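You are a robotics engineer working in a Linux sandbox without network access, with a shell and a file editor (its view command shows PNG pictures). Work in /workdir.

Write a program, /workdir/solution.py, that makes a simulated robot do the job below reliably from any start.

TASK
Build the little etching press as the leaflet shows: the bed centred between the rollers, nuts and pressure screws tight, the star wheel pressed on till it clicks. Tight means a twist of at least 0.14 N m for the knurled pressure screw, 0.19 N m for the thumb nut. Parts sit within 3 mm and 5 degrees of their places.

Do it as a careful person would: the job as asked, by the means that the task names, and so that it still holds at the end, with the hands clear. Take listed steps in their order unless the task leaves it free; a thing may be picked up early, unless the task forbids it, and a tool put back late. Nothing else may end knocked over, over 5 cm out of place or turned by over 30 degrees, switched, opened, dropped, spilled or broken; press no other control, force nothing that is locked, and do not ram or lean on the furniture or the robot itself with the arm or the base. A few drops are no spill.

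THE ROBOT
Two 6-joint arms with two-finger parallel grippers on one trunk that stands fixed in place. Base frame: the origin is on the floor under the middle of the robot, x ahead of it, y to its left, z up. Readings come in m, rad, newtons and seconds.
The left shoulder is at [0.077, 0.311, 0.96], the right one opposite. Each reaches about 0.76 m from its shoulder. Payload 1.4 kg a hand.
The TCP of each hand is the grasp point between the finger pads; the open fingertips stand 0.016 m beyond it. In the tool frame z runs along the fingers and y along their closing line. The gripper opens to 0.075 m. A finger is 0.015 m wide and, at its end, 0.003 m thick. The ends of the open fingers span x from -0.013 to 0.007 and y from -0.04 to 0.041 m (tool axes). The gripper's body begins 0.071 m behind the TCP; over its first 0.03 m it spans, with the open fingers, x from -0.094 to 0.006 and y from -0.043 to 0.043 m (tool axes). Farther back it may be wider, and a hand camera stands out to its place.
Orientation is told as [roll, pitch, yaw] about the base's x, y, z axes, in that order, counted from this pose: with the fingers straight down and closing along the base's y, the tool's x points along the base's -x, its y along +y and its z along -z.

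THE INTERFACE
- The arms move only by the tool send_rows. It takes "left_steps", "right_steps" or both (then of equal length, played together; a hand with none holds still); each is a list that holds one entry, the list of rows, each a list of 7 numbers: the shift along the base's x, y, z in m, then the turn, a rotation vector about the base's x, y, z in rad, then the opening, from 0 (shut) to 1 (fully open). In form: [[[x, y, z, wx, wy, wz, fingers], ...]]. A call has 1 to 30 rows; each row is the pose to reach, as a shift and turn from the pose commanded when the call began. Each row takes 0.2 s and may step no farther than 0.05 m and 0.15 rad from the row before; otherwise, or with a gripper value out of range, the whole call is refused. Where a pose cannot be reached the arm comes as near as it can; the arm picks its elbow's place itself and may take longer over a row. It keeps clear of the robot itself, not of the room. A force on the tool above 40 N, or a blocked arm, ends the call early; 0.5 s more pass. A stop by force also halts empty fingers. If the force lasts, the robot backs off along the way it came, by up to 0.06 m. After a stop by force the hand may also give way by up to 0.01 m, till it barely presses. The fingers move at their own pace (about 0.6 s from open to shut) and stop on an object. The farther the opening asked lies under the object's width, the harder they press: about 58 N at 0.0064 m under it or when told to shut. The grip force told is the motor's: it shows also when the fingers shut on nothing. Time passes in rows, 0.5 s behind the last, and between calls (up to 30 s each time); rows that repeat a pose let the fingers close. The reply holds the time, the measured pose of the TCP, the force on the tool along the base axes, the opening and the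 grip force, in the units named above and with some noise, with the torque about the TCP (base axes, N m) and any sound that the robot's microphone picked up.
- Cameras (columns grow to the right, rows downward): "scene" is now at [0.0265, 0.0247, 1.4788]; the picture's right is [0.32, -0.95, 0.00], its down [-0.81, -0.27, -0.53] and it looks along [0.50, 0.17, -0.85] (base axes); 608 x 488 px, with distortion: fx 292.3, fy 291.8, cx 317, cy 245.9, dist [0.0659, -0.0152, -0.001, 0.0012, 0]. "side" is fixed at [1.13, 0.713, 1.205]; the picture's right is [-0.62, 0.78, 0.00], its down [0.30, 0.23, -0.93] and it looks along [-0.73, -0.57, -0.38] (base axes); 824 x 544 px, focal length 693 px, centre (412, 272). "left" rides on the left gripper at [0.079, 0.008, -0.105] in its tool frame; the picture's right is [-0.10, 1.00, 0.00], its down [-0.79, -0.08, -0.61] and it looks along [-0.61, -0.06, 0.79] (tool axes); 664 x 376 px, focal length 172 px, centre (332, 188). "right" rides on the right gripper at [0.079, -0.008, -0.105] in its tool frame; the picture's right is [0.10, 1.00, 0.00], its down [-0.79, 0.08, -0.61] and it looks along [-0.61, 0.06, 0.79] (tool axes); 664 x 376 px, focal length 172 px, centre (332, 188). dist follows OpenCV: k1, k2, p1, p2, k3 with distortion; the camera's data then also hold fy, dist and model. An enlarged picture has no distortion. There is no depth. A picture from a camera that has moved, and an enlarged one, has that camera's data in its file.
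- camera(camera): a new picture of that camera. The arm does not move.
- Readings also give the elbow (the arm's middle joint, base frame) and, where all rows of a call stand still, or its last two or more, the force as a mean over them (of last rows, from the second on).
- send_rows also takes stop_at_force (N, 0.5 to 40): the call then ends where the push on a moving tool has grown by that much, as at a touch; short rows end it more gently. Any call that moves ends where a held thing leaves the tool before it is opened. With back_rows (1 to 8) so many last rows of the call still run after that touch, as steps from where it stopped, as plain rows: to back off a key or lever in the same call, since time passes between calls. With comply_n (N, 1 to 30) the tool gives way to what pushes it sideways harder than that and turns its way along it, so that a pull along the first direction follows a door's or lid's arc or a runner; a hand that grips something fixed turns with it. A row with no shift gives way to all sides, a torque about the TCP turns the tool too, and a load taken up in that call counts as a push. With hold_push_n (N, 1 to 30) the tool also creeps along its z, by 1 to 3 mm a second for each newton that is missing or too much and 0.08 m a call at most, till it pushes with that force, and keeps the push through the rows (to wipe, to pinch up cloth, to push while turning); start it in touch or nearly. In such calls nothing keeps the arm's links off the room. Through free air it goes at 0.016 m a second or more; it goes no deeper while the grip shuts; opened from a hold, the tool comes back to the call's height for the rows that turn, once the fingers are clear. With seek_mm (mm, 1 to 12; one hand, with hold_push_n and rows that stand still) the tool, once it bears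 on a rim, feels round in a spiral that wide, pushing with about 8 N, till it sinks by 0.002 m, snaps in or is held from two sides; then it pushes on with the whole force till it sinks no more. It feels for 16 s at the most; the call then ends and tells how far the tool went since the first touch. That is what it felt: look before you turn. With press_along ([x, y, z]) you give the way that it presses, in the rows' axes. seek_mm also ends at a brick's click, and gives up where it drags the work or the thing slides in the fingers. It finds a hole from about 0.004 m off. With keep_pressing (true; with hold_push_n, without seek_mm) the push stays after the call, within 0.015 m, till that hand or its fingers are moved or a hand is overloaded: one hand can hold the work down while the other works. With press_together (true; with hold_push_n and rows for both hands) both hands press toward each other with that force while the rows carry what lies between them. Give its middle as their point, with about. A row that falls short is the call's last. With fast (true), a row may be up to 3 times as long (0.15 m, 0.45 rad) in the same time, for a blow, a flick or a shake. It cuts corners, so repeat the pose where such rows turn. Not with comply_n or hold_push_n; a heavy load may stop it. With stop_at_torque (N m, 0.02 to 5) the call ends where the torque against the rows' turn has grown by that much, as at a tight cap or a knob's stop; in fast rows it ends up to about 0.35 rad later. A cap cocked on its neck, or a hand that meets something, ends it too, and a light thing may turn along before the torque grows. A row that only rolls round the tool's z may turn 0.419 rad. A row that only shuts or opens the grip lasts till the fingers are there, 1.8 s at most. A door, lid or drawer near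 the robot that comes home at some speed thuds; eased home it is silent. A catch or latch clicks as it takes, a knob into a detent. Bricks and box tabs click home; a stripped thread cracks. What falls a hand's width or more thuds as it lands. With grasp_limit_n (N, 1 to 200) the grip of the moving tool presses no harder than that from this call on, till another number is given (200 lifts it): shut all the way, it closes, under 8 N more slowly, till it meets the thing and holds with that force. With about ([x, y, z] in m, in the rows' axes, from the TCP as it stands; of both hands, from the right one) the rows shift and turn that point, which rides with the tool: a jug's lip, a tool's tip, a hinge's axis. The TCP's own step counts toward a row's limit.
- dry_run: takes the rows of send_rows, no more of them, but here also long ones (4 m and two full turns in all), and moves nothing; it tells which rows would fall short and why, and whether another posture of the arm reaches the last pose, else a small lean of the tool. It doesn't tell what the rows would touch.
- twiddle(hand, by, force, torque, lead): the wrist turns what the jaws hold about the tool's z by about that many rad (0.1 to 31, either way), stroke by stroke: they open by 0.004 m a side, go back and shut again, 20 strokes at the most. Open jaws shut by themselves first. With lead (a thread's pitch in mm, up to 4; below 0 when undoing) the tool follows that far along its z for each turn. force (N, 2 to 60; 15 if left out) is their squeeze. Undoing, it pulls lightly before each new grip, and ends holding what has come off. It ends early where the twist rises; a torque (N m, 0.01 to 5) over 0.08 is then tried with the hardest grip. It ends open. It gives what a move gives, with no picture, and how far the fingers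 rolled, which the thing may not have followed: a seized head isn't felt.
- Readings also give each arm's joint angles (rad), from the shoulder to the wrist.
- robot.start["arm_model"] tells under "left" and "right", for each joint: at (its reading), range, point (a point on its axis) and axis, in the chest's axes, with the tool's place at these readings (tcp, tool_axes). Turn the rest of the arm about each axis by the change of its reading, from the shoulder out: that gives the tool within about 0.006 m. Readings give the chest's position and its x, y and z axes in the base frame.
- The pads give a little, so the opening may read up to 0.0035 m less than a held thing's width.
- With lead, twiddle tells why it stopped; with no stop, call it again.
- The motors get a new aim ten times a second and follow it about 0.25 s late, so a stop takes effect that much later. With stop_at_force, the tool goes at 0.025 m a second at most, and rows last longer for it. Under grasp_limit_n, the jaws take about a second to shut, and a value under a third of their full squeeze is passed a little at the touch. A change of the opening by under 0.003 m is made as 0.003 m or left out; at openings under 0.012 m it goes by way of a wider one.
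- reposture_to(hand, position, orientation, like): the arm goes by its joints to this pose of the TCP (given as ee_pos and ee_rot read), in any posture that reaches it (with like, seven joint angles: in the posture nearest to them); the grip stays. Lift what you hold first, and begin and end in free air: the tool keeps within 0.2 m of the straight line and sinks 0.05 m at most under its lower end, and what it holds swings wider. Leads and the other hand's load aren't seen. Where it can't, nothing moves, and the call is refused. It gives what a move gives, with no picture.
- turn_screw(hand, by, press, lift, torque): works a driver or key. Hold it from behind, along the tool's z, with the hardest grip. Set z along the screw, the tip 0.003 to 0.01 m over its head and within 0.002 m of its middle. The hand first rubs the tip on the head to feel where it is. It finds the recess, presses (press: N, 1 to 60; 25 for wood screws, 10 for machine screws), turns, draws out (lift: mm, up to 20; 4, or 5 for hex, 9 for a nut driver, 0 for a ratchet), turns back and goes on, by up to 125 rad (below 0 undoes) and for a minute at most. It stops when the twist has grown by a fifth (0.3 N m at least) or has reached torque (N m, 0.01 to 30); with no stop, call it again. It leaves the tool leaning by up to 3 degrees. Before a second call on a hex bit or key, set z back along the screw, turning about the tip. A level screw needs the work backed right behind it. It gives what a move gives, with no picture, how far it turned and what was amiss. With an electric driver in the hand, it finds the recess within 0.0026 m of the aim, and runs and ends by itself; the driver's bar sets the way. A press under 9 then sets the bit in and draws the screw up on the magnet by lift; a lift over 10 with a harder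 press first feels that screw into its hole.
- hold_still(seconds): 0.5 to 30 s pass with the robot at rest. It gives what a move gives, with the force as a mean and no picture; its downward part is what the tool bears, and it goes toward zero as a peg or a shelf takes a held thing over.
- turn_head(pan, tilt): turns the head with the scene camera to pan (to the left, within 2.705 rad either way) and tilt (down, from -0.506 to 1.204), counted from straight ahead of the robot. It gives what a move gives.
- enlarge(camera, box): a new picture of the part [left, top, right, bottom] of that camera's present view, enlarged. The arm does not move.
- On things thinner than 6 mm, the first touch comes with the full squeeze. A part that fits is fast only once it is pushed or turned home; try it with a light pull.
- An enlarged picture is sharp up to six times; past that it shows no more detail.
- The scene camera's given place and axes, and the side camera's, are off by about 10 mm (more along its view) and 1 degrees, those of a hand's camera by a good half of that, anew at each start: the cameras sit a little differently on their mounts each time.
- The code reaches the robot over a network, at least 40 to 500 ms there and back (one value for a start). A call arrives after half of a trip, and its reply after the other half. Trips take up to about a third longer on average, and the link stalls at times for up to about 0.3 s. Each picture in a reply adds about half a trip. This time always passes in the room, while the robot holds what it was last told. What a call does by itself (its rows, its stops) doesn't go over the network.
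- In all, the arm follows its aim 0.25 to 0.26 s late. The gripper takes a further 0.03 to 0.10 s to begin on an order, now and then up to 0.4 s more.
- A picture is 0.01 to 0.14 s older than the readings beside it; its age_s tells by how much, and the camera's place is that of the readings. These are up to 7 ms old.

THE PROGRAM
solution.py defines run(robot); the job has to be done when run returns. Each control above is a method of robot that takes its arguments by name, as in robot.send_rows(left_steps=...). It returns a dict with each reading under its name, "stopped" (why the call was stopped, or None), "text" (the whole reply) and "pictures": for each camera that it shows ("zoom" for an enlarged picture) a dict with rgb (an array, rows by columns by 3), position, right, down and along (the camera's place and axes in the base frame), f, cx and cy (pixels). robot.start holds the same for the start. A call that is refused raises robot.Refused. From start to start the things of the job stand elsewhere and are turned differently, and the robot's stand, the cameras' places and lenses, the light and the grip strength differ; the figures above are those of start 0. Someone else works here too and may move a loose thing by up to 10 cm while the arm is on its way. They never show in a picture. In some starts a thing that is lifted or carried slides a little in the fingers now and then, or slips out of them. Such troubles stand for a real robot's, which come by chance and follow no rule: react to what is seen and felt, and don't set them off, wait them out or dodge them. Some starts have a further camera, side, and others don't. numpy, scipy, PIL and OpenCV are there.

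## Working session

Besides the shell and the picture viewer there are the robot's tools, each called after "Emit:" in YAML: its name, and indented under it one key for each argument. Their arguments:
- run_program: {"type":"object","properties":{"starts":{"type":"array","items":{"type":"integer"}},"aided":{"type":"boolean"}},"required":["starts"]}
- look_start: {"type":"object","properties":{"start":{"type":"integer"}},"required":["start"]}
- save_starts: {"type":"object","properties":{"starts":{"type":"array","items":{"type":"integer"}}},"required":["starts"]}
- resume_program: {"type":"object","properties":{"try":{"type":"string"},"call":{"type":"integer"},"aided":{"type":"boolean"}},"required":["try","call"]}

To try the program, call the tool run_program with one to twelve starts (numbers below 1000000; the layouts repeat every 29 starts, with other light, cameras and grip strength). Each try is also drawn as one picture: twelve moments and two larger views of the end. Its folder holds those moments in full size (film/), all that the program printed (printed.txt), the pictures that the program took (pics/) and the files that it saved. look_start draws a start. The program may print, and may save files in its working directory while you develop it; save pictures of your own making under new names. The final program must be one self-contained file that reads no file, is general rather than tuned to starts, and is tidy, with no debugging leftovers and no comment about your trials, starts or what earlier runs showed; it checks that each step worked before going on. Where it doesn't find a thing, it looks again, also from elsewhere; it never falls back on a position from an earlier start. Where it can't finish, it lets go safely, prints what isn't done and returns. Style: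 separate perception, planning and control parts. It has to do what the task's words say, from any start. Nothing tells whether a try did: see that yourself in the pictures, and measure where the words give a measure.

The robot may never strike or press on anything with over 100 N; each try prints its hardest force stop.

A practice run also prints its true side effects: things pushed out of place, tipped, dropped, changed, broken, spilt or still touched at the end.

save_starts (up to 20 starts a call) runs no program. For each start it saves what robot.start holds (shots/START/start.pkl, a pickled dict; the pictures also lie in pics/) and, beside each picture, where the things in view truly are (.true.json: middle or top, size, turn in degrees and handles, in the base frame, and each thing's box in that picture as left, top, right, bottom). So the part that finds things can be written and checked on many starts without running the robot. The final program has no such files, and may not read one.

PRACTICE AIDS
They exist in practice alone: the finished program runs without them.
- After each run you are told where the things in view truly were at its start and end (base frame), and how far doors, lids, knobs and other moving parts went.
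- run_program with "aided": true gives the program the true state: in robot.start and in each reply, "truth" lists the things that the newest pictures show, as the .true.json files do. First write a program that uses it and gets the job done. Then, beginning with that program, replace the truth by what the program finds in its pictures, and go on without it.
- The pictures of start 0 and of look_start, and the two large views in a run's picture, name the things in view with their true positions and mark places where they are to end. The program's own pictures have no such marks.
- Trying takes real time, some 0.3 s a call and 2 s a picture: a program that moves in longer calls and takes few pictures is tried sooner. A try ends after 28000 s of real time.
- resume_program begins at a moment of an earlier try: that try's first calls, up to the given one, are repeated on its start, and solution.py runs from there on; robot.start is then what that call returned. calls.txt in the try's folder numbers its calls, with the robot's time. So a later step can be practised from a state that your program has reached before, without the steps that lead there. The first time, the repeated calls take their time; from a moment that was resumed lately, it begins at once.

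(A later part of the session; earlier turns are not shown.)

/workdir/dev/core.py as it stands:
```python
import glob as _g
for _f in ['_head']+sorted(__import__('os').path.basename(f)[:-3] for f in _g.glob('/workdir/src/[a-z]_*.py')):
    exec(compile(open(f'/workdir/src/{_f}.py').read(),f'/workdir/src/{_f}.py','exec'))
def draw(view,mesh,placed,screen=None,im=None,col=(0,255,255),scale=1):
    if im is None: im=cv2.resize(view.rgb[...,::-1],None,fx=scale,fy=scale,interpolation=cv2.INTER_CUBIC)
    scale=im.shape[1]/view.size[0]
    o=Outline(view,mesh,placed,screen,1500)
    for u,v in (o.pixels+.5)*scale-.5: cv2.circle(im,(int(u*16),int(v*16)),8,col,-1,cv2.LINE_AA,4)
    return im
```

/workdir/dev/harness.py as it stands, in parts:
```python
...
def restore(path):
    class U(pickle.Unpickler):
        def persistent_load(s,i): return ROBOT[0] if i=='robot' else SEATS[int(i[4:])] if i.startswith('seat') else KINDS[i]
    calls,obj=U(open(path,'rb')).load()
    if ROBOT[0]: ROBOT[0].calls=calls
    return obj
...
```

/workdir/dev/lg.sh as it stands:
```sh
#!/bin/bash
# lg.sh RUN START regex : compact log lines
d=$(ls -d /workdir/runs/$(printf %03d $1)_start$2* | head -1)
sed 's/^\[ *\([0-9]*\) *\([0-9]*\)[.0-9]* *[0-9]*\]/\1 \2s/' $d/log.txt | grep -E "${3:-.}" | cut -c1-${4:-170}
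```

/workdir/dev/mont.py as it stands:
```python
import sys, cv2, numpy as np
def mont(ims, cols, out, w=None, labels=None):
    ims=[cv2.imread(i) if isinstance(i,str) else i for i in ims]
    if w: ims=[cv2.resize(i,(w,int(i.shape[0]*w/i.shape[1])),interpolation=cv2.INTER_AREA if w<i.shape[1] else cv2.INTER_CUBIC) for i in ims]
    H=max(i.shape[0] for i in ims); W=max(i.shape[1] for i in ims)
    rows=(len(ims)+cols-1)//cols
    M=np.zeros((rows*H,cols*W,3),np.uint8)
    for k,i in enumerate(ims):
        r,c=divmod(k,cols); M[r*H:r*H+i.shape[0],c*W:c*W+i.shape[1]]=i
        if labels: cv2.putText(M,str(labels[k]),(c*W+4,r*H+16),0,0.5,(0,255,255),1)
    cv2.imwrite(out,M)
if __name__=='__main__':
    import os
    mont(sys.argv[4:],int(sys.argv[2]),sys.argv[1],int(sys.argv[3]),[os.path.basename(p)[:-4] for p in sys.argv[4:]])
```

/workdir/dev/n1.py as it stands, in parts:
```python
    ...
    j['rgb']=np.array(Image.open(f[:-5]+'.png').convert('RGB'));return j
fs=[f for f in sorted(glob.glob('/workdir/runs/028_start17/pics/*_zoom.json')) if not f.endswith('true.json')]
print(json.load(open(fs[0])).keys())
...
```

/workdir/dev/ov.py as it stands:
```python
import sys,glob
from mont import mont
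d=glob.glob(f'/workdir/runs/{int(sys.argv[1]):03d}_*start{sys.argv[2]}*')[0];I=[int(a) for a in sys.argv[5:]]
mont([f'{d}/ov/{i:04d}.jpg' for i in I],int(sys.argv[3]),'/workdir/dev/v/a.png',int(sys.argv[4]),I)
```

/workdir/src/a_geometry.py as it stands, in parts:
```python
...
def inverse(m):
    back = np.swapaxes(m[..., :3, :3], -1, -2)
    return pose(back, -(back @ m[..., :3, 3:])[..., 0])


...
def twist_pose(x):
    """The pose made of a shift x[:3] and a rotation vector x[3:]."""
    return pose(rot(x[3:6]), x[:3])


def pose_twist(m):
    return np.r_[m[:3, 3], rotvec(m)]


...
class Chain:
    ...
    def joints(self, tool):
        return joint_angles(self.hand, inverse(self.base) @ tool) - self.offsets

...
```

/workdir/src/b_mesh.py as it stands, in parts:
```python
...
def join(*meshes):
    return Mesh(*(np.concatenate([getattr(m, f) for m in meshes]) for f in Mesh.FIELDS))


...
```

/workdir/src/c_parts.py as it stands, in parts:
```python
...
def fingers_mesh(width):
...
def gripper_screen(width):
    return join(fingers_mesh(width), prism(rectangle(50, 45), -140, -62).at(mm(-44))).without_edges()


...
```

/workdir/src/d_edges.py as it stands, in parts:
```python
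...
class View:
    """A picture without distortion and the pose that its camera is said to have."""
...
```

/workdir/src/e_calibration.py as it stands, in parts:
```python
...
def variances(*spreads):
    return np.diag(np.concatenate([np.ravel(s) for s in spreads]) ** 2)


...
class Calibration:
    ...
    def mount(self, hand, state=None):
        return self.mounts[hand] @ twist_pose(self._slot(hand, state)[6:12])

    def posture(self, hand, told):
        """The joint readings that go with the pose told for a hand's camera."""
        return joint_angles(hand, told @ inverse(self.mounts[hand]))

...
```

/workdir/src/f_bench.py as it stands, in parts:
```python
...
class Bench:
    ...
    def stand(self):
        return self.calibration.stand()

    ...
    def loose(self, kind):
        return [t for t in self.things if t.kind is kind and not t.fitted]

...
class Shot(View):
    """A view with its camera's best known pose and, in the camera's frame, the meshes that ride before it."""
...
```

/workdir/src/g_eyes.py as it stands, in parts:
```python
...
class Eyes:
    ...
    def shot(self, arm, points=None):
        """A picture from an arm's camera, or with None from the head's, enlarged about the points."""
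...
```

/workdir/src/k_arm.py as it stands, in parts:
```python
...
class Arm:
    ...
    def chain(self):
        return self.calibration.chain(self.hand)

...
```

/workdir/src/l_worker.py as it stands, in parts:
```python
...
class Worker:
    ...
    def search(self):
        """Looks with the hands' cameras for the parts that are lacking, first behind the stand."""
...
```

```bash
cd /workdir/dev; ./lg.sh 30 17 | awk '/TRANSFER bridge left.*None/{f=1} f' | head -48; echo ======; ./lg.sh 30 3 | grep -v track | sed -n '1,32p'
```

```text
298 416s TRANSFER bridge left 0.936  None tilt 50.000
300 420s lying 117 left bridge 0.79 e108 f406 [584.4, 444.0, 740.3] 150.6
301 422s take 0.022 [-1.6, 1.5, 0.8, -3.1, 0.6, 3.6] [0.4, 0.3, 0.5]
302 422s lying 118 left bridge 0.74 e100 f461 [583.6, 444.5, 740.9] 150.6
306 428s take 0.000 [-0.5, -1.6, 0.9, 2.0, -0.0, 0.3] [0.7, 0.4, 0.0]
307 428s lying 119 left bridge 0.64 e51 f522 [578.1, 437.5, 742.7] 140.4
310 434s take 0.000 [-0.5, -0.4, 0.5, 2.8, 5.6, 3.3] [-1.4, -0.8, 0.0]
311 435s width 0.021 [-0.3, 0.3, -0.6]
312 437s lifted [3.9, -3.7, 1.6, 11.3, 8.2, -12.5] [0.5, 0.0, -2.4] [0.01, -0.02, -0.03] [0.89, 5.18, 1.93, 11.47, 0.18, 0.15]
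313 437s close 120 left bridge 0.72 n242 f712 [3.9, -0.6, -5.0, -10.0, -113.3, -3.5]
313 437s bring ease 1.000
315 442s track 121 left 0.68 n312 f248 innov [0.8, 1.6, -0.8, 1.8, -0.7, 4.4] resid [0.7, 1.3, -0.7, 1.3, -0.5, 3.7]
316 442s close 122 left bridge 0.77 n211 f488 [-0.7, 0.0, -0.0, 2.6, 1.0, 0.2]
316 442s close 123 left stand 0.75 n477 f488 [0.1, 0.0, 0.1, -1.3, -1.1, 2.4]
316 442s line [-3.0, -5.8, 2.0, -2.7, 15.6, -10.1]
322 451s   -> [0.4, -0.4, -1.2, -18.7, -1.6, -1.6]
323 451s close 124 left bridge 0.79 n220 f519 [-0.1, -0.7, 0.0, -0.7, 0.5, 15.0]
323 451s close 125 left stand 0.71 n382 f519 [0.1, -0.0, 1.1, 1.4, -0.9, -0.4]
323 451s line [0.5, 0.6, -2.4, -19.5, -1.1, 13.8]
325 454s   -> [0.5, -0.3, 0.8, -16.0, -4.6, -2.7]
326 454s close 126 left bridge 0.78 n211 f496 [0.1, -0.2, -0.0, 0.9, -0.7, 4.1]
326 454s close 127 left stand 0.75 n375 f496 [0.0, 0.6, -1.2, 1.0, -0.7, 0.8]
326 454s line [0.6, -0.5, 1.9, -17.9, -3.2, 0.6]
328 456s   -> [0.3, -0.4, 0.5, -13.7, -1.2, 0.3]
329 458s dip [0.2, -0.4, 19.6, -11.6, 5.8, -1.1] [-0.4, -0.5, 1.2]
330 460s lower 0.003 [8.2, -3.3, 13.6, -18.5, -43.5, 4.4] [1.1, -0.8, 0.5]
331 461s press 0 [8.3, -3.3, 12.7, -20.6, -43.4, 3.1] [1.5, 0.5, 0.9]
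332 463s press 2 [7.9, -3.9, 9.3, -19.7, -38.4, 0.9] [3.9, -0.7, 1.8]
333 464s press 4 [8.1, -3.0, 9.5, -20.6, -41.4, 3.1] [1.7, -1.8, 6.0]
335 466s close 128 left bridge 0.74 n144 f469 [-0.4, 0.0, 0.0, -1.0, -2.0, 1.7]
335 466s close 129 left stand 0.75 n401 f469 [-0.3, -1.8, 2.2, -0.4, -1.9, -2.5]
335 466s line [7.3, 1.1, -1.0, -12.3, -30.6, 9.3]
341 475s   -> [-0.6, -0.2, -1.2, -24.0, 0.9, 0.1]
342 475s close 130 left bridge 0.71 n162 f528 [0.6, 0.1, -0.0, 4.9, -1.3, -4.6]
342 475s close 131 left stand 0.74 n750 f528 [0.0, 0.5, -0.9, -0.7, -0.3, -0.3]
342 475s line [-1.2, -0.9, -0.3, -28.2, 2.5, -4.2]
343 476s   -> [-1.1, -0.1, -0.3, -25.4, 2.4, -0.1]
344 478s dip [-1.6, 0.4, 18.3, -23.5, 9.5, -2.5] [-0.8, 0.8, 1.4]
345 480s lower 0.003 [8.1, -1.3, 14.7, -19.8, -47.3, 10.5] [1.8, 0.1, 1.0]
346 481s press 0 [7.9, -2.2, 13.8, -20.7, -45.1, 4.7] [1.9, 0.1, 1.4]
347 483s press 2 [7.8, -2.8, 8.7, -19.8, -40.0, 2.6] [4.3, -1.4, 2.4]
348 484s press 4 [8.0, -2.4, 7.0, -19.9, -40.0, 2.6] [-1.1, 0.6, 5.3]
350 486s close 132 left bridge 0.81 n132 f445 [-1.0, -0.2, 0.1, -11.9, 1.4, 7.5]
350 486s close 133 left stand 0.76 n396 f445 [-0.3, -1.4, 1.0, -0.6, 0.2, -1.2]
350 486s line [9.0, 2.1, 1.5, -0.5, -34.6, 16.5]
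351 488s   -> [2.1, -0.3, -0.6, -4.4, -4.1, 1.6]
352 488s close 134 left bridge 0.72 n157 f505 [1.5, 0.3, -0.1, 13.3, -4.1, -10.6]
352 488s close 135 left stand 0.77 n368 f505 [-0.3, -1.3, -0.0, -1.0, -0.1, -1.8]
======
4 8s TEXT taken
51 67s lying 27 scene bed 0.86 e380 f1644 [477.2, 305.6, 761.7] 171.7
52 67s lying 28 scene bridge 0.89 e145 f1866 [689.3, 306.4, 760.3] 134.6
53 67s lying 29 scene long drive roller 0.73 e105 f1864 [415.5, 456.9, 786.9] 164.1
53 67s lying 30 scene short pressure roller 0.82 e130 f1864 [415.5, 456.9, 786.9] 164.1
54 67s lying 31 scene bridge 0.82 e122 f1862 [537.8, 437.2, 760.8] 25.8
55 67s lying 32 scene bearing block 0.72 e84 f1862 [367.8, 165.8, 761.4] -64.8
56 67s lying 33 scene long drive roller 0.78 e136 f1873 [342.6, 477.9, 786.5] -15.9
56 67s lying 34 scene short pressure roller 0.77 e119 f1873 [342.4, 477.6, 786.9] -16.0
57 67s lying 35 scene star wheel 0.74 e126 f1858 [475.3, -82.1, 758.8] 102.0
58 67s lying 36 scene pressure screw 0.83 e62 f1869 [632.0, -272.5, 764.2] 0.0
59 67s lying 37 scene pressure screw 0.82 e61 f1866 [600.0, -221.6, 764.4] 0.0
60 67s lying 38 scene bearing block 0.79 e82 f1862 [682.1, -138.5, 762.1] 157.2
61 67s lying 39 scene thumb nut 0.83 e46 f1866 [320.7, -167.3, 761.2] 0.0
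62 67s lying 40 scene thumb nut 0.82 e42 f1866 [339.5, -109.9, 760.9] 0.0
63 67s lying 41 scene thumb nut 0.84 e47 f1869 [348.9, -220.4, 761.4] 0.0
64 67s lying 42 scene thumb nut 0.87 e45 f1866 [431.3, -241.3, 760.7] 0.0
65 67s lying 43 scene screw holder 0.93 e120 f1864 [615.9, -247.0, 762.0] -57.7
66 67s lying 44 scene roller cradle 0.75 e159 f1867 [379.4, 467.8, 760.4] 164.2
66 67s stand err [-6.8, 23.4, 22.6, 0.0, 0.0, 3.8]
66 67s   long drive roller [-0.2, 0.8, -1.2] -0.1
66 67s   short pressure roller [-0.9, 0.1, -0.7] -0.1
66 67s   bed [0.2, 0.6, -0.9] 0.5
66 67s   bearing block [-0.7, 0.3, -1.2] 0.0
66 67s   bridge [0.3, 1.0, -1.8] -0.4
66 67s   bearing block [-0.6, 0.7, -0.5] 1.0
66 67s   bridge [2.3, 1.6, -2.3] 0.3
66 67s   pressure screw [-0.1, -0.0, -0.2] -0.2
66 67s   thumb nut [-0.1, -0.3, -1.7] 19.8
66 67s   thumb nut [-0.1, -0.7, -1.4] 31.8
66 67s   pressure screw [-0.2, -0.0, -0.4] -0.2
66 67s   thumb nut [-0.1, 0.2, -1.2] -37.2
```

```bash
cd /workdir/dev; python ov.py 030 17 3 520 118 119 120 126 127 128
```

```text
(no output)
```

View /workdir/dev/v/a.png

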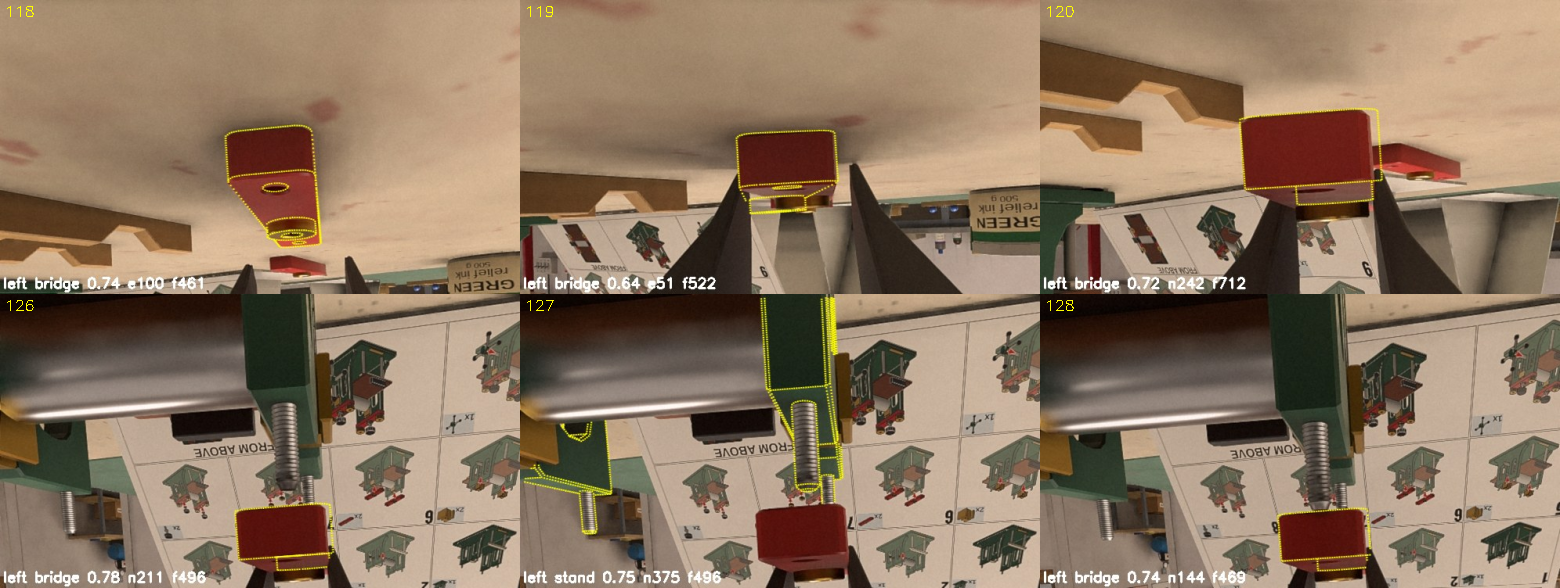

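```bash
cd /workdir/dev; ./lg.sh 30 3 | awk '/TRANSFER/{f=1} f' | head -8; echo == 13; ./lg.sh 30 13 "TRANSFER|MISHAP|DONE|seated|stand err|lying.*left bridge" | tail -22 | head -17;  echo == 0; ./lg.sh 30 0 "TRANSFER|MISHAP|DONE|seated|stand err" | head -30;  ./lg.sh 30 0 | grep -B4 -m2 "stand is not where"
```

```text
66 67s TRANSFER long drive roller left 1.045  None tilt 20.000
68 83s lying 45 left long drive roller 0.44 e-3 f288 [348.1, 474.7, 776.9] -16.3
68 83s MISHAP the long drive roller is not where it was
68 83s SNAPSHOT mishap68 call 68
72 89s track 46 scene 0.80 n1100 f1061 innov [0.0, -0.0, -0.0, 0.2, -0.0, 0.2] resid [-0.0, -0.0, -0.0, -0.0, 0.0, -0.0]
76 89s lying 47 scene long drive roller 0.79 e139 f1871 [342.5, 477.8, 786.9] -15.9
76 89s lying 48 scene short pressure roller 0.75 e113 f1871 [342.3, 477.5, 787.3] -16.0
77 89s lying 49 scene screw holder 0.93 e119 f1864 [615.8, -247.1, 762.0] -57.8
== 13
238 287s seated [0.2, -0.3, 0.1, 7.0, 3.1, 0.7]
238 287s DONE bearing block [0.0, -59.0]
238 287s TRANSFER bridge left 0.507  None tilt 50.000
240 293s lying 106 left bridge 0.71 e92 f549 [694.5, 529.1, 740.8] 167.0
242 295s lying 107 left bridge 0.63 e62 f661 [694.7, 528.5, 741.0] 167.0
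246 299s lying 108 left bridge 0.54 e27 f773 [694.5, 529.0, 742.5] 166.9
246 299s MISHAP the bridge is not where it was
255 306s TRANSFER bridge left 0.507  None tilt 50.000
257 312s lying 112 left bridge 0.70 e81 f609 [695.1, 529.1, 741.3] 167.0
259 314s lying 113 left bridge 0.63 e61 f679 [694.3, 529.7, 741.4] 167.1
264 319s lying 114 left bridge 0.57 e38 f789 [694.2, 529.8, 742.6] 167.1
264 319s MISHAP the bridge is not where it was
273 327s TRANSFER bridge left 0.507  None tilt 50.000
275 333s lying 118 left bridge 0.68 e77 f629 [695.2, 528.9, 741.3] -13.0
277 334s lying 119 left bridge 0.64 e68 f711 [694.4, 529.6, 741.3] -12.9
279 336s lying 120 left bridge 0.59 e43 f786 [691.0, 524.5, 740.3] -19.8
374 454s MISHAP the bridge does not go in
== 0
66 72s stand err [11.9, -15.8, 0.4, 0.0, 0.0, -36.9]
66 72s TRANSFER long drive roller left 0.511  None tilt 26.824
147 227s MISHAP the long drive roller does not go in
164 255s TRANSFER long drive roller left 1.137  None tilt 25.000
191 297s seated [-0.3, 0.3, 0.0, -2.7, 1.0, -4.2]
191 297s DONE long drive roller [0.0, 0.0]
191 297s TRANSFER bed left 1.127  None tilt 5.000
220 340s seated [0.3, -1.3, 0.6, 1.5, 0.5, -6.2]
220 340s DONE bed [0.0, 0.0]
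220 340s TRANSFER short pressure roller left 1.200  None tilt 21.091
246 385s seated [-0.2, 0.3, 0.6, 2.4, 0.8, 0.5]
246 385s DONE short pressure roller [0.0, 0.0]
246 385s TRANSFER bearing block left 0.710  None tilt 5.000
274 428s seated [-0.1, -0.3, 0.3, -4.8, -17.2, -1.3]
274 428s DONE bearing block [0.0, 59.0]
274 428s TRANSFER bearing block right 0.594  None tilt 50.000
309 483s seated [-0.1, -1.3, -0.1, -36.7, 0.8, -14.3]
309 483s DONE bearing block [0.0, -59.0]
309 483s TRANSFER bridge left 1.041  None tilt 40.000
342 534s seated [-0.1, -0.6, 0.9, 4.0, -5.7, -4.8]
342 534s DONE bridge [0.0, 59.0]
342 534s TRANSFER bridge left 0.612 makeshift [0.54, 0.4] tilt 50.000
365 571s TRANSFER bridge left 1.134  None tilt 25.000
393 610s seated [-0.2, 0.5, -0.5, -3.8, -0.1, -4.1]
393 610s DONE bridge [0.0, -59.0]
393 610s TRANSFER thumb nut left 1.137  None tilt 25.000
424 658s MISHAP the stand is not where it was
435 674s MISHAP the stand is not where it was
446 690s MISHAP the stand is not where it was
457 706s MISHAP the stand is not where it was
418 647s TEXT heard: thud, thud
420 649s TRUTH released [] F [-3.7, 0.3, -1.8] M [-0.01, -0.03, 0.03] w 0.0329 0.100
420 649s stroke left 94.046 -125.954 5.000
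424 658s track 166 left 0.45 n383 f254 innov [1.7, 1.1, -0.1, 3.3, -2.6, -0.1] resid [1.7, 1.1, -0.1, 3.3, -2.6, -0.1]
424 658s MISHAP the stand is not where it was
--
428 666s track 167 scene 0.77 n295 f1044 innov [-0.2, -0.0, -0.0, -0.0, 0.2, -0.2] resid [-0.1, 0.0, -0.0, 0.0, 0.1, -0.0]
432 666s lying 168 scene screw holder 0.94 e126 f1753 [609.2, -253.5, 739.3] 80.5
432 666s stroke left 94.046 -125.954 5.000
435 674s track 169 left 0.47 n385 f250 innov [1.5, 1.4, -0.6, 3.3, -2.2, 0.2] resid [1.5, 1.4, -0.6, 3.3, -2.2, 0.2]
435 674s MISHAP the stand is not where it was
```

```bash
cd /workdir/dev; cat > ovm.py <<'E'
import sys,glob
from mont import mont
fs=[];lab=[]
for a in sys.argv[3:]:
    r,s,i=a.split(':');d=glob.glob(f'/workdir/runs/{int(r):03d}_start{s}')[0];fs.append(f'{d}/ov/{int(i):04d}.jpg');lab.append(a)
mont(fs,int(sys.argv[1]),'/workdir/dev/v/a.png',int(sys.argv[2]),lab)
E
./lg.sh 30 0 | awk '/TRANSFER thumb nut/{f=1} f' | head -34 | grep -v -E "lying|take"; ./lg.sh 30 0 | sed -n '/^66 72s TRANSFER/,/^100 /p' | grep -v -E "lying|take" | head -30;  python ovm.py 3 520 30:3:45 30:0:166 30:13:108
```

```text
393 610s TRANSFER thumb nut left 1.137  None tilt 25.000
401 624s width 0.024 [-0.4, 1.3, -0.5]
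402 627s lifted [3.7, 1.0, 2.1, -5.4, 7.8, 2.3] [0.2, 0.2, -1.1] [-0.03, -0.01, 0.0] [1.36, 4.1, 5.2, 0.68, 1.39, 1.1]
403 627s close 158 left thumb nut 0.75 n217 f820 [1.7, -0.6, -0.7, -7.6, -6.9, -10.7]
403 627s bring ease 1.000
405 631s track 159 left 0.69 n227 f276 innov [0.5, -0.2, -0.4, -0.1, -2.5, -0.0] resid [0.4, -0.2, -0.3, -0.2, -2.1, -0.1]
406 631s close 160 left thumb nut 0.77 n204 f768 [0.3, -0.2, -0.2, -0.5, -2.9, 0.5]
406 631s close 161 left stand 0.80 n62 f768 [-0.1, 0.1, 0.6, -0.5, 0.2, -0.1]
406 631s line [2.9, 4.3, 1.8, 0.5, 2.4, 7.2]
409 637s   -> [0.1, -0.3, 0.1, -19.9, 0.0, 33.7]
410 637s close 162 left thumb nut 0.75 n215 f821 [0.0, 0.0, -0.0, 0.3, -0.1, -7.9]
410 637s close 163 left stand 0.82 n39 f821 [0.3, -0.4, 1.3, -0.6, -0.1, -0.1]
410 637s line [-0.2, 0.1, -1.2, -18.9, 0.1, 33.8]
411 638s   -> [0.3, 0.1, -1.1, -22.8, -2.4, 54.9]
412 638s TRUTH above [([0.46, 0.196, 0.923], -41.0, 2)] F [1.3, -0.5, 0.8] M [0.0, 0.05, -0.04] w 0.0240 57.800
413 640s dip 0 [-0.3, -0.1, 5.7, -16.4, 13.7, 55.5] [0.3, 1.0, -0.3]
414 640s close 164 left thumb nut 0.74 n242 f908 [-0.7, 0.3, 0.4, -1.0, 5.3, -1.4]
414 640s close 165 left stand 0.80 n14 f908 [-0.1, -0.1, 0.0, -0.1, 0.0, -0.0]
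414 640s seen [-0.9, -0.0, 6.0, -19.1, 18.3, 55.5]
415 640s TRUTH pressed [([0.46, 0.196, 0.918], -41.0, 2)] F [0.3, 1.0, -0.3] M [0.01, 0.02, 0.01] w 0.0240 57.500
416 645s first turn 97.005 [-3.2, 3.0, 7.8, 7.6, 48.7, -1636.3] [-2.8, 0.7, 2.2]
418 647s TEXT heard: thud, thud
420 649s TRUTH released [] F [-3.7, 0.3, -1.8] M [-0.01, -0.03, 0.03] w 0.0329 0.100
420 649s stroke left 94.046 -125.954 5.000
424 658s track 166 left 0.45 n383 f254 innov [1.7, 1.1, -0.1, 3.3, -2.6, -0.1] resid [1.7, 1.1, -0.1, 3.3, -2.6, -0.1]
424 658s MISHAP the stand is not where it was
424 658s SNAPSHOT mishap424 call 424
428 666s track 167 scene 0.77 n295 f1044 innov [-0.2, -0.0, -0.0, -0.0, 0.2, -0.2] resid [-0.1, 0.0, -0.0, 0.0, 0.1, -0.0]
66 72s TRANSFER long drive roller left 0.511  None tilt 26.824
76 104s width 0.035 [0.4, -0.6, 0.0]
77 107s lifted [1.1, 2.2, 4.1, 6.5, -0.9, -1.7] [-0.1, 0.2, -3.8] [0.09, -0.03, 0.02] [1.16, 15.6, -5.19, -4.17, 1.14, 2.26]
78 107s close 48 left long drive roller 0.80 n356 f351 [-0.2, 0.3, -0.2, 7.4, -9.5, -0.8]
78 107s bring ease 0.571
80 112s track 49 left 0.75 n826 f189 innov [0.2, -2.1, -0.1, -5.0, 0.5, -1.3] resid [-0.1, -1.1, 0.1, -2.9, 0.2, -0.4]
81 112s close 50 left long drive roller 0.78 n336 f331 [0.1, 0.0, 0.0, 0.3, 2.0, 2.4]
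81 112s close 51 left stand 0.81 n889 f331 [0.1, -0.1, -0.0, -0.7, -0.8, -0.1]
81 112s line [-5.0, -0.4, 4.0, 10.7, 18.7, -4.1]
85 119s   -> [-0.4, -0.4, -0.7, -5.9, -8.8, -2.0]
86 119s close 52 left long drive roller 0.77 n339 f337 [-0.0, -0.2, -0.2, 0.3, 0.2, 0.5]
86 119s close 53 left stand 0.80 n860 f337 [0.2, -0.4, 0.3, -2.3, -0.3, 0.6]
86 119s line [-0.5, -0.6, -1.1, -4.0, -8.5, -2.1]
87 121s   -> [0.5, -0.8, -0.1, -3.2, -13.5, -0.1]
88 123s dip [-0.8, 0.4, 78.8, 17.0, 9.1, -0.1] [0.7, 0.4, -2.6]
89 124s lower 0.072 [0.0, -0.2, 72.0, -0.8, -2.1, -1.1] [-0.1, -1.3, -1.6]
90 127s lower 0.042 [-1.0, -0.9, 41.8, -0.7, 0.2, -1.5] [0.6, 0.2, -1.8]
91 129s lower 0.009 [0.8, -0.4, 20.0, -25.8, -16.1, 12.5] [-9.8, 5.0, 11.7]
92 131s press 0 [1.1, -0.8, 20.0, -26.8, -15.9, 12.4] [-15.2, 7.1, 15.2]
93 132s press 2 [1.0, -0.5, 19.8, -25.2, -14.3, 10.1] [-14.4, 7.7, 16.1]
94 134s press 4 [0.2, -1.4, 19.5, -23.5, -14.4, 9.2] [-17.2, 9.5, 19.5]
96 137s close 54 left long drive roller 0.78 n340 f337 [-0.1, 0.1, 0.1, -8.5, -5.9, -0.0]
96 137s close 55 left stand 0.82 n856 f337 [0.1, 0.6, -0.3, 0.2, 0.1, -0.3]
96 137s line [-0.1, -0.5, 1.3, -25.3, -8.2, 2.4]
99 142s   -> [0.1, 0.4, -0.4, -10.7, -9.0, -3.8]
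100 144s dip [-1.2, 1.1, 80.9, 2.6, 8.8, -5.3] [-0.6, -0.3, -2.7]
```

View /workdir/dev/v/a.png

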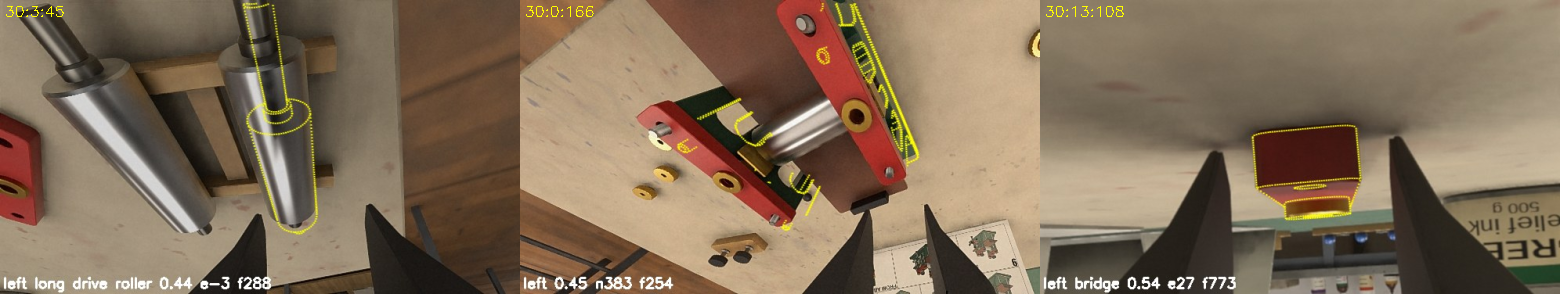

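```bash
cd /workdir/dev; cat > off.py <<'E'
from harness import *;import glob
from PIL import Image
from mont import mont
class R: calls=0;t=0
ROBOT[0]=R()
def load(f):
    j=json.load(open(f));j['rgb']=np.array(Image.open(f[:-5]+'.png').convert('RGB'));return j
def run_dir(r,s): return f'/workdir/runs/{r:03d}_start{s}'
def pic_of(r,s,call):
    d=run_dir(r,s);n=[int(l.split()[0]) for l in open(d+'/calls.txt') if l.split() and l.split()[0].isdigit() and ('enlarge' in l)]
    fs=sorted((f for f in glob.glob(d+'/pics/*_zoom.json') if not f.endswith('true.json')),key=lambda f:int(os.path.basename(f).split('_')[0]))
    assert len(n)==len(fs),(len(n),len(fs))
    return load(fs[n.index(call)])
def state(r,s,name): os.chdir('/tmp');return restore(run_dir(r,s)+f'/state_{name}.pkl')
def show(items,cols=2,w=700):
    fs=[]
    for k,im in enumerate(items): fs.append(f'/tmp/s{k}.jpg');cv2.imwrite(fs[-1],im)
    mont(fs,cols,'/workdir/dev/v/a.png',w,list(range(len(fs))))
E
cat > n2.py <<'E'
from off import *
ims=[]
B=state(30,0,'mishap424');w=B.worker;b=w.bench;cal=w.calibration;arm=w.arms['left']
p=pic_of(30,0,424);shot=Shot(p,'left',cal,[gripper_screen(arm.width).at(inverse(cal.mount('left')))])
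print('q',arm.q.round(2),'told q',cal.posture('left',shot.told).round(2),'read',arm.reply['left_joint angles'],'offs',cal.chain('left').offsets.round(3),p['age_s'])
mesh=join(STAND.mesh,*[t.kind.mesh.at(t.at) for t in b.things if t.fitted and t.kind in (BRIDGE,BED)])
placed=inverse(shot.camera)@b.stand
ims.append(draw(shot,mesh,placed));
gs=[twist_pose(np.r_[0,0,0,np.random.randn(3)*.05])@placed for _ in range(30)]
f=search(shot,mesh,gs,.03,join(*shot.near),None,8);print(f.score);ims.append(draw(shot,mesh,f.placed))
tool=b.stand@inverse(f.placed)@inverse(cal.mount('left'))
print('dq',(arm.chain.joints(tool)-cal.posture('left',shot.told)).round(3),(pose_twist(inverse(arm.tool)@tool)*1000).round(1))
B=state(30,3,'mishap68');w=B.worker;b=w.bench;cal=w.calibration;arm=w.arms['left']
t=state(30,3,'0').bench.loose(DRIVE_ROLLER)[0]
p=pic_of(30,3,68);shot=Shot(p,'left',cal,[gripper_screen(arm.width).at(inverse(cal.mount('left')))])
print('q',arm.q.round(2),'told q',cal.posture('left',shot.told).round(2),'offs',cal.chain('left').offsets.round(3),p['age_s'])
mesh=join(t.kind.mesh.at(t.at),*[u.kind.mesh.at(u.at) for u in b.things if u.kind in (PRESSURE_ROLLER,CRADLE)]).at(inverse(t.at))
placed=inverse(shot.camera)@t.at;ims.append(draw(shot,mesh,placed))
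gs=[twist_pose(np.r_[0,0,0,np.random.randn(3)*.05])@placed for _ in range(30)]
f=search(shot,mesh,gs,.03,join(*shot.near),None,8);print(f.score);ims.append(draw(shot,mesh,f.placed))
tool=t.at@inverse(f.placed)@inverse(cal.mount('left'))
print('dq',(arm.chain.joints(tool)-cal.posture('left',shot.told)).round(3),(pose_twist(inverse(arm.tool)@tool)*1000).round(1))
show(ims)
E
python n2.py
```

```text
q [ 0.24  0.85  0.75  1.52  1.58 -0.02] told q [ 0.24  0.84  0.76  1.52  1.58 -0.02] read [0.243, 0.845, 0.0, 0.756, 1.522, 1.578, -0.017] offs [ 0.006  0.001  0.001 -0.103 -0.011  0.018] 0.019
0.5788092330706223
dq [-0.012  0.052 -0.075  0.021 -0.008  0.007] [ -6.8   4.2   6.1   6.2  -1.  -19.2]
q [-0.54  0.27  2.17  0.45  1.77  0.79] told q [-0.54  0.27  2.17  0.45  1.77  0.79] offs [ 0.003 -0.002 -0.043  0.054  0.054 -0.058] 0.031
0.3653451156983041
dq [-0.001 -0.045 -0.014  0.034  0.046  0.005] [-12.3   4.6 -13.4 -18.9 -49.1 -12.5]
```

View /workdir/dev/v/a.png

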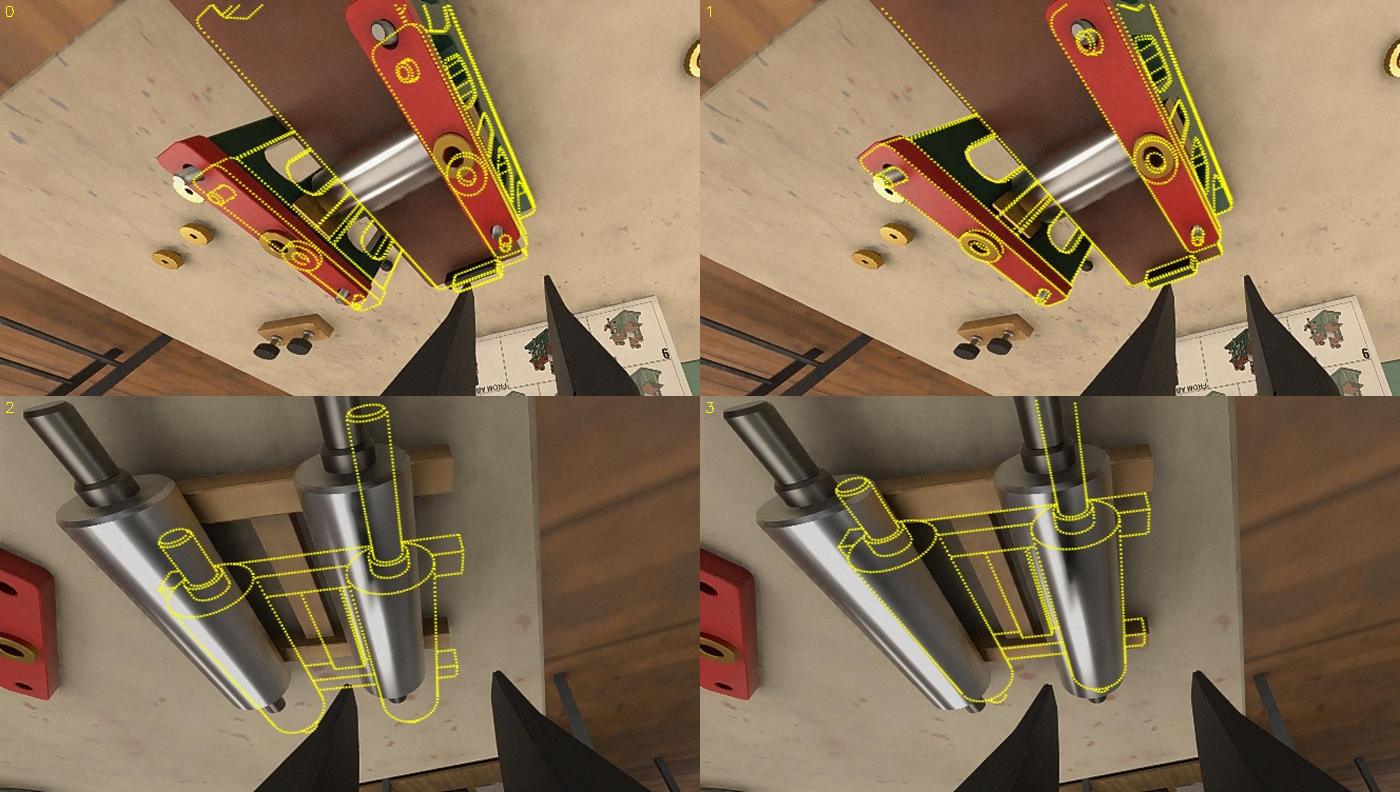

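```bash
cd /workdir/dev; for s in 0 1 3 8 13 17; do ./lg.sh 30 $s "stand err"; done; grep -h "stand err" ../runs/01[6-9]*/log.txt ../runs/020*/log.txt | cut -c20-100; ./lg.sh 30 3 "track" 150 | head -26 | sed 's/resid.*//' | awk 'NR==1 || NR%2==1'; ./lg.sh 30 0 "track" 150 | head -26 | sed 's/resid.*//'| awk 'NR==1 || NR%2==1'
```

```text
66 72s stand err [11.9, -15.8, 0.4, 0.0, 0.0, -36.9]
66 64s stand err [-1.5, 3.5, -1.3, 0.0, 0.0, 5.6]
66 67s stand err [-6.8, 23.4, 22.6, 0.0, 0.0, 3.8]
66 72s stand err [15.0, -9.4, -6.0, 0.0, 0.0, -15.6]
66 59s stand err [8.0, -4.4, -0.3, 0.0, 0.0, -5.1]
66 64s stand err [0.8, 7.3, -1.2, 0.0, 0.0, 9.4]
stand err [-1.8, 2.5, 1.2, 0.0, 0.0, -4.4]
stand err [11.9, -15.8, 0.3, 0.0, 0.0, -36.4]
stand err [-1.6, 3.2, -1.6, 0.0, 0.0, 4.9]
stand err [0.6, 7.4, -1.2, 0.0, 0.0, 9.8]
stand err [7.5, -4.7, -0.1, 0.0, 0.0, 3.1]
8 8s track 1 scene 0.81 n1094 f1060 innov [-0.0, 0.1, 0.2, -2.8, 4.6, 0.2] 
11 15s track 3 left 0.67 n1153 f301 innov [-16.5, 15.4, 18.2, -73.7, 20.3, 16.4] 
14 18s track 5 left 0.70 n1193 f295 innov [12.0, 7.6, -3.6, 12.7, 7.8, 15.1] 
17 22s track 7 left 0.46 n1002 f298 innov [-8.3, -5.5, -4.1, -9.3, 8.8, -2.5] 
20 26s track 9 left 0.48 n937 f310 innov [-8.8, -8.8, -5.9, -12.4, 18.3, -8.2] 
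23 31s track 11 left 0.31 n1028 f278 innov [-4.5, -9.7, -3.8, -20.8, 9.1, -5.4] 
26 34s track 13 left 0.31 n1114 f318 innov [4.2, -20.3, -5.5, -43.5, -11.8, -17.0] 
30 45s track 15 right 0.60 n1121 f320 innov [7.1, -20.2, -14.7, -34.5, -6.0, -4.3] 
33 48s track 17 right 0.57 n1109 f320 innov [-1.6, -0.3, 1.7, 6.5, 4.3, 5.1] 
36 52s track 19 right 0.52 n1115 f344 innov [-3.3, 2.4, -0.9, 11.8, 10.1, -2.5] 
39 55s track 21 right 0.45 n1030 f320 innov [1.8, 0.9, -1.2, 8.1, 0.9, -9.5] 
42 59s track 23 right 0.47 n992 f338 innov [-7.3, 7.2, -11.0, 33.4, 13.5, -2.7] 
45 61s track 25 right 0.45 n1018 f316 innov [-1.6, 1.4, -3.0, 11.8, 4.3, -1.5] 
8 7s track 1 scene 0.80 n752 f1046 innov [0.2, 0.2, -0.3, 11.6, 0.5, 1.2] 
11 14s track 3 left 0.81 n846 f261 innov [-14.7, 21.4, -3.2, 60.7, 81.5, -17.7] 
14 18s track 5 left 0.81 n935 f314 innov [4.0, 3.2, -0.1, 2.8, -5.0, -0.9] 
17 21s track 7 left 0.81 n996 f330 innov [-0.1, 1.6, -1.3, -0.0, 1.5, 5.8] 
20 25s track 9 left 0.79 n1049 f324 innov [0.5, 0.2, -0.2, -1.5, 1.0, 1.7] 
23 30s track 11 left 0.71 n981 f266 innov [-0.5, -0.7, 0.0, -4.6, 3.6, 0.9] 
26 34s track 13 left 0.79 n1102 f312 innov [0.7, 0.1, 1.0, -2.3, 0.7, 1.0] 
30 46s track 15 right 0.78 n1002 f309 innov [-26.4, 17.0, 14.2, 36.5, 10.4, 3.5] 
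33 51s track 17 right 0.77 n1027 f310 innov [5.7, -0.7, -2.4, 0.5, -6.6, -10.6] 
36 55s track 19 right 0.77 n1046 f313 innov [-1.1, 7.8, 6.2, 23.5, -5.8, -4.8] 
39 59s track 21 right 0.75 n1144 f338 innov [2.0, -0.8, 0.6, -0.4, -2.8, -2.8] 
42 63s track 23 right 0.75 n1066 f324 innov [-0.9, 1.3, -0.4, 0.7, 0.7, -1.0] 
45 66s track 25 right 0.77 n948 f295 innov [2.3, -2.8, 1.0, -3.4, -3.8, -3.3] 
```

```bash
cd /workdir/dev; python ovm.py 3 520 30:3:2 30:3:3 30:3:5 30:3:7 30:3:15 30:3:21; ./lg.sh 30 3 "track" 150 | head -26 | sed 's/resid.*//' | awk 'NR%2==0'
```

```text
10 15s track 2 left 0.53 n383 f473 innov [6.3, -0.6, 3.1, -0.5, 13.7, -7.9] 
13 18s track 4 left 0.45 n363 f476 innov [0.2, 2.1, 0.3, -6.4, 4.3, -11.6] 
16 22s track 6 left 0.48 n357 f483 innov [-0.9, 4.6, -0.1, -14.3, -2.7, -15.5] 
19 26s track 8 left 0.52 n352 f489 innov [-1.3, 6.3, -0.5, -17.4, -3.3, -19.0] 
22 31s track 10 left 0.45 n361 f479 innov [0.4, 0.7, 0.2, -2.8, 2.7, -3.2] 
25 34s track 12 left 0.50 n367 f465 innov [1.1, -2.4, 0.5, 8.0, 5.1, 10.4] 
29 45s track 14 right 0.86 n359 f468 innov [-2.6, 5.6, 5.2, 13.6, 8.5, -2.4] 
32 48s track 16 right 0.83 n366 f506 innov [-0.0, -0.1, 0.3, 0.5, -0.6, -1.5] 
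35 52s track 18 right 0.81 n361 f514 innov [-0.1, -0.0, 0.1, 1.2, -0.2, -0.3] 
38 55s track 20 right 0.90 n357 f518 innov [-0.0, -0.0, 0.0, -0.4, 0.0, 0.3] 
41 59s track 22 right 0.86 n362 f511 innov [-0.2, 0.0, 0.1, 0.0, 0.2, -1.3] 
44 61s track 24 right 0.85 n371 f502 innov [0.2, -0.0, -0.2, 0.1, 0.8, -0.6] 
47 67s track 26 scene 0.80 n1096 f1061 innov [0.0, 0.0, -0.1, 0.5, -0.1, 0.4] 
```

View /workdir/dev/v/a.png

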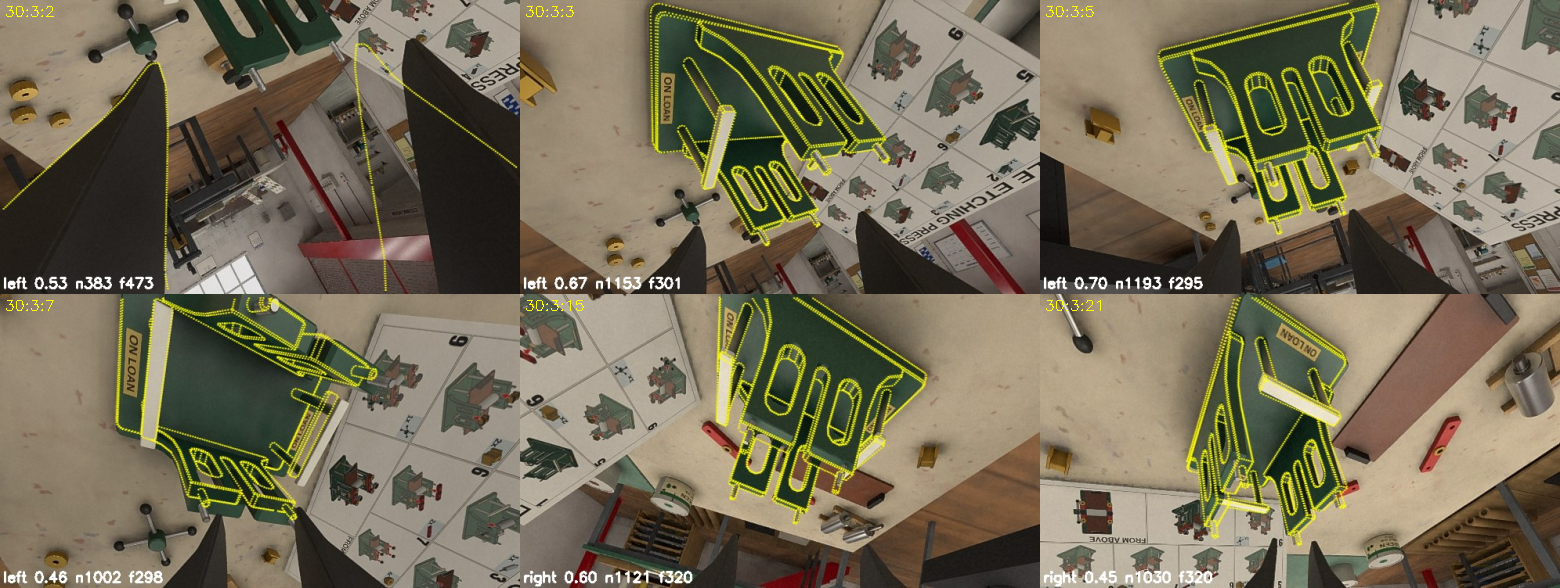

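```bash
cd /workdir/dev; cat > n3.py <<'E'
from off import *
B=state(30,3,'0');cal=B.worker.calibration
ims=[]
for call,wd in ((10,.075),(13,.055),(16,.035)):
    p=pic_of(30,3,call);v=View(p);placed=inverse(np.eye(4));placed=np.eye(4)
    placed=inverse(cal.mounts['left']);mesh=fingers_mesh(wd)
    if call==10: ims.append(draw(v,mesh,placed));print(cal.mounts['left'].round(3),v.f,v.centre,v.size)
    best=None
    for k in range(60):
        g=twist_pose(np.random.randn(6)*np.array([.006]*3+[.015]*3))@placed
        f=search(v,mesh,[g],.006,None,lambda _:(placed,np.linalg.inv(variances([.012]*3,[.03]*3))),1)
        if best is None or f.score>best.score: best=f
    print(call,best.score,(pose_twist(placed@inverse(best.placed))*1000).round(1));ims.append(draw(v,mesh,best.placed))
show(ims,4,390)
E
python n3.py; sed -n 8,12p ../runs/030_start3/calls.txt | cut -c1-200
```

```text
[[-0.097 -0.788 -0.608  0.08 ]
 [ 0.995 -0.078 -0.058  0.008]
 [-0.001 -0.611  0.791 -0.106]
 [ 0.     0.     0.     1.   ]] 473.1 [334.9 140.3] [664 376]
10 0.5672450487563444 [  3.   -0.6  11.9 -48.7 -32.    0.7]
13 0.567100232491705 [-12.3   1.6  11.9 -38.9   7.6   4.8]
16 0.9250842054737793 [-5.9  1.9 29.2 -8.2 -3.9  1.3]
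8 9.8 s enlarge
9 15.5 s send_rows
10 15.7 s enlarge
11 16.0 s enlarge
12 18.8 s send_rows
```

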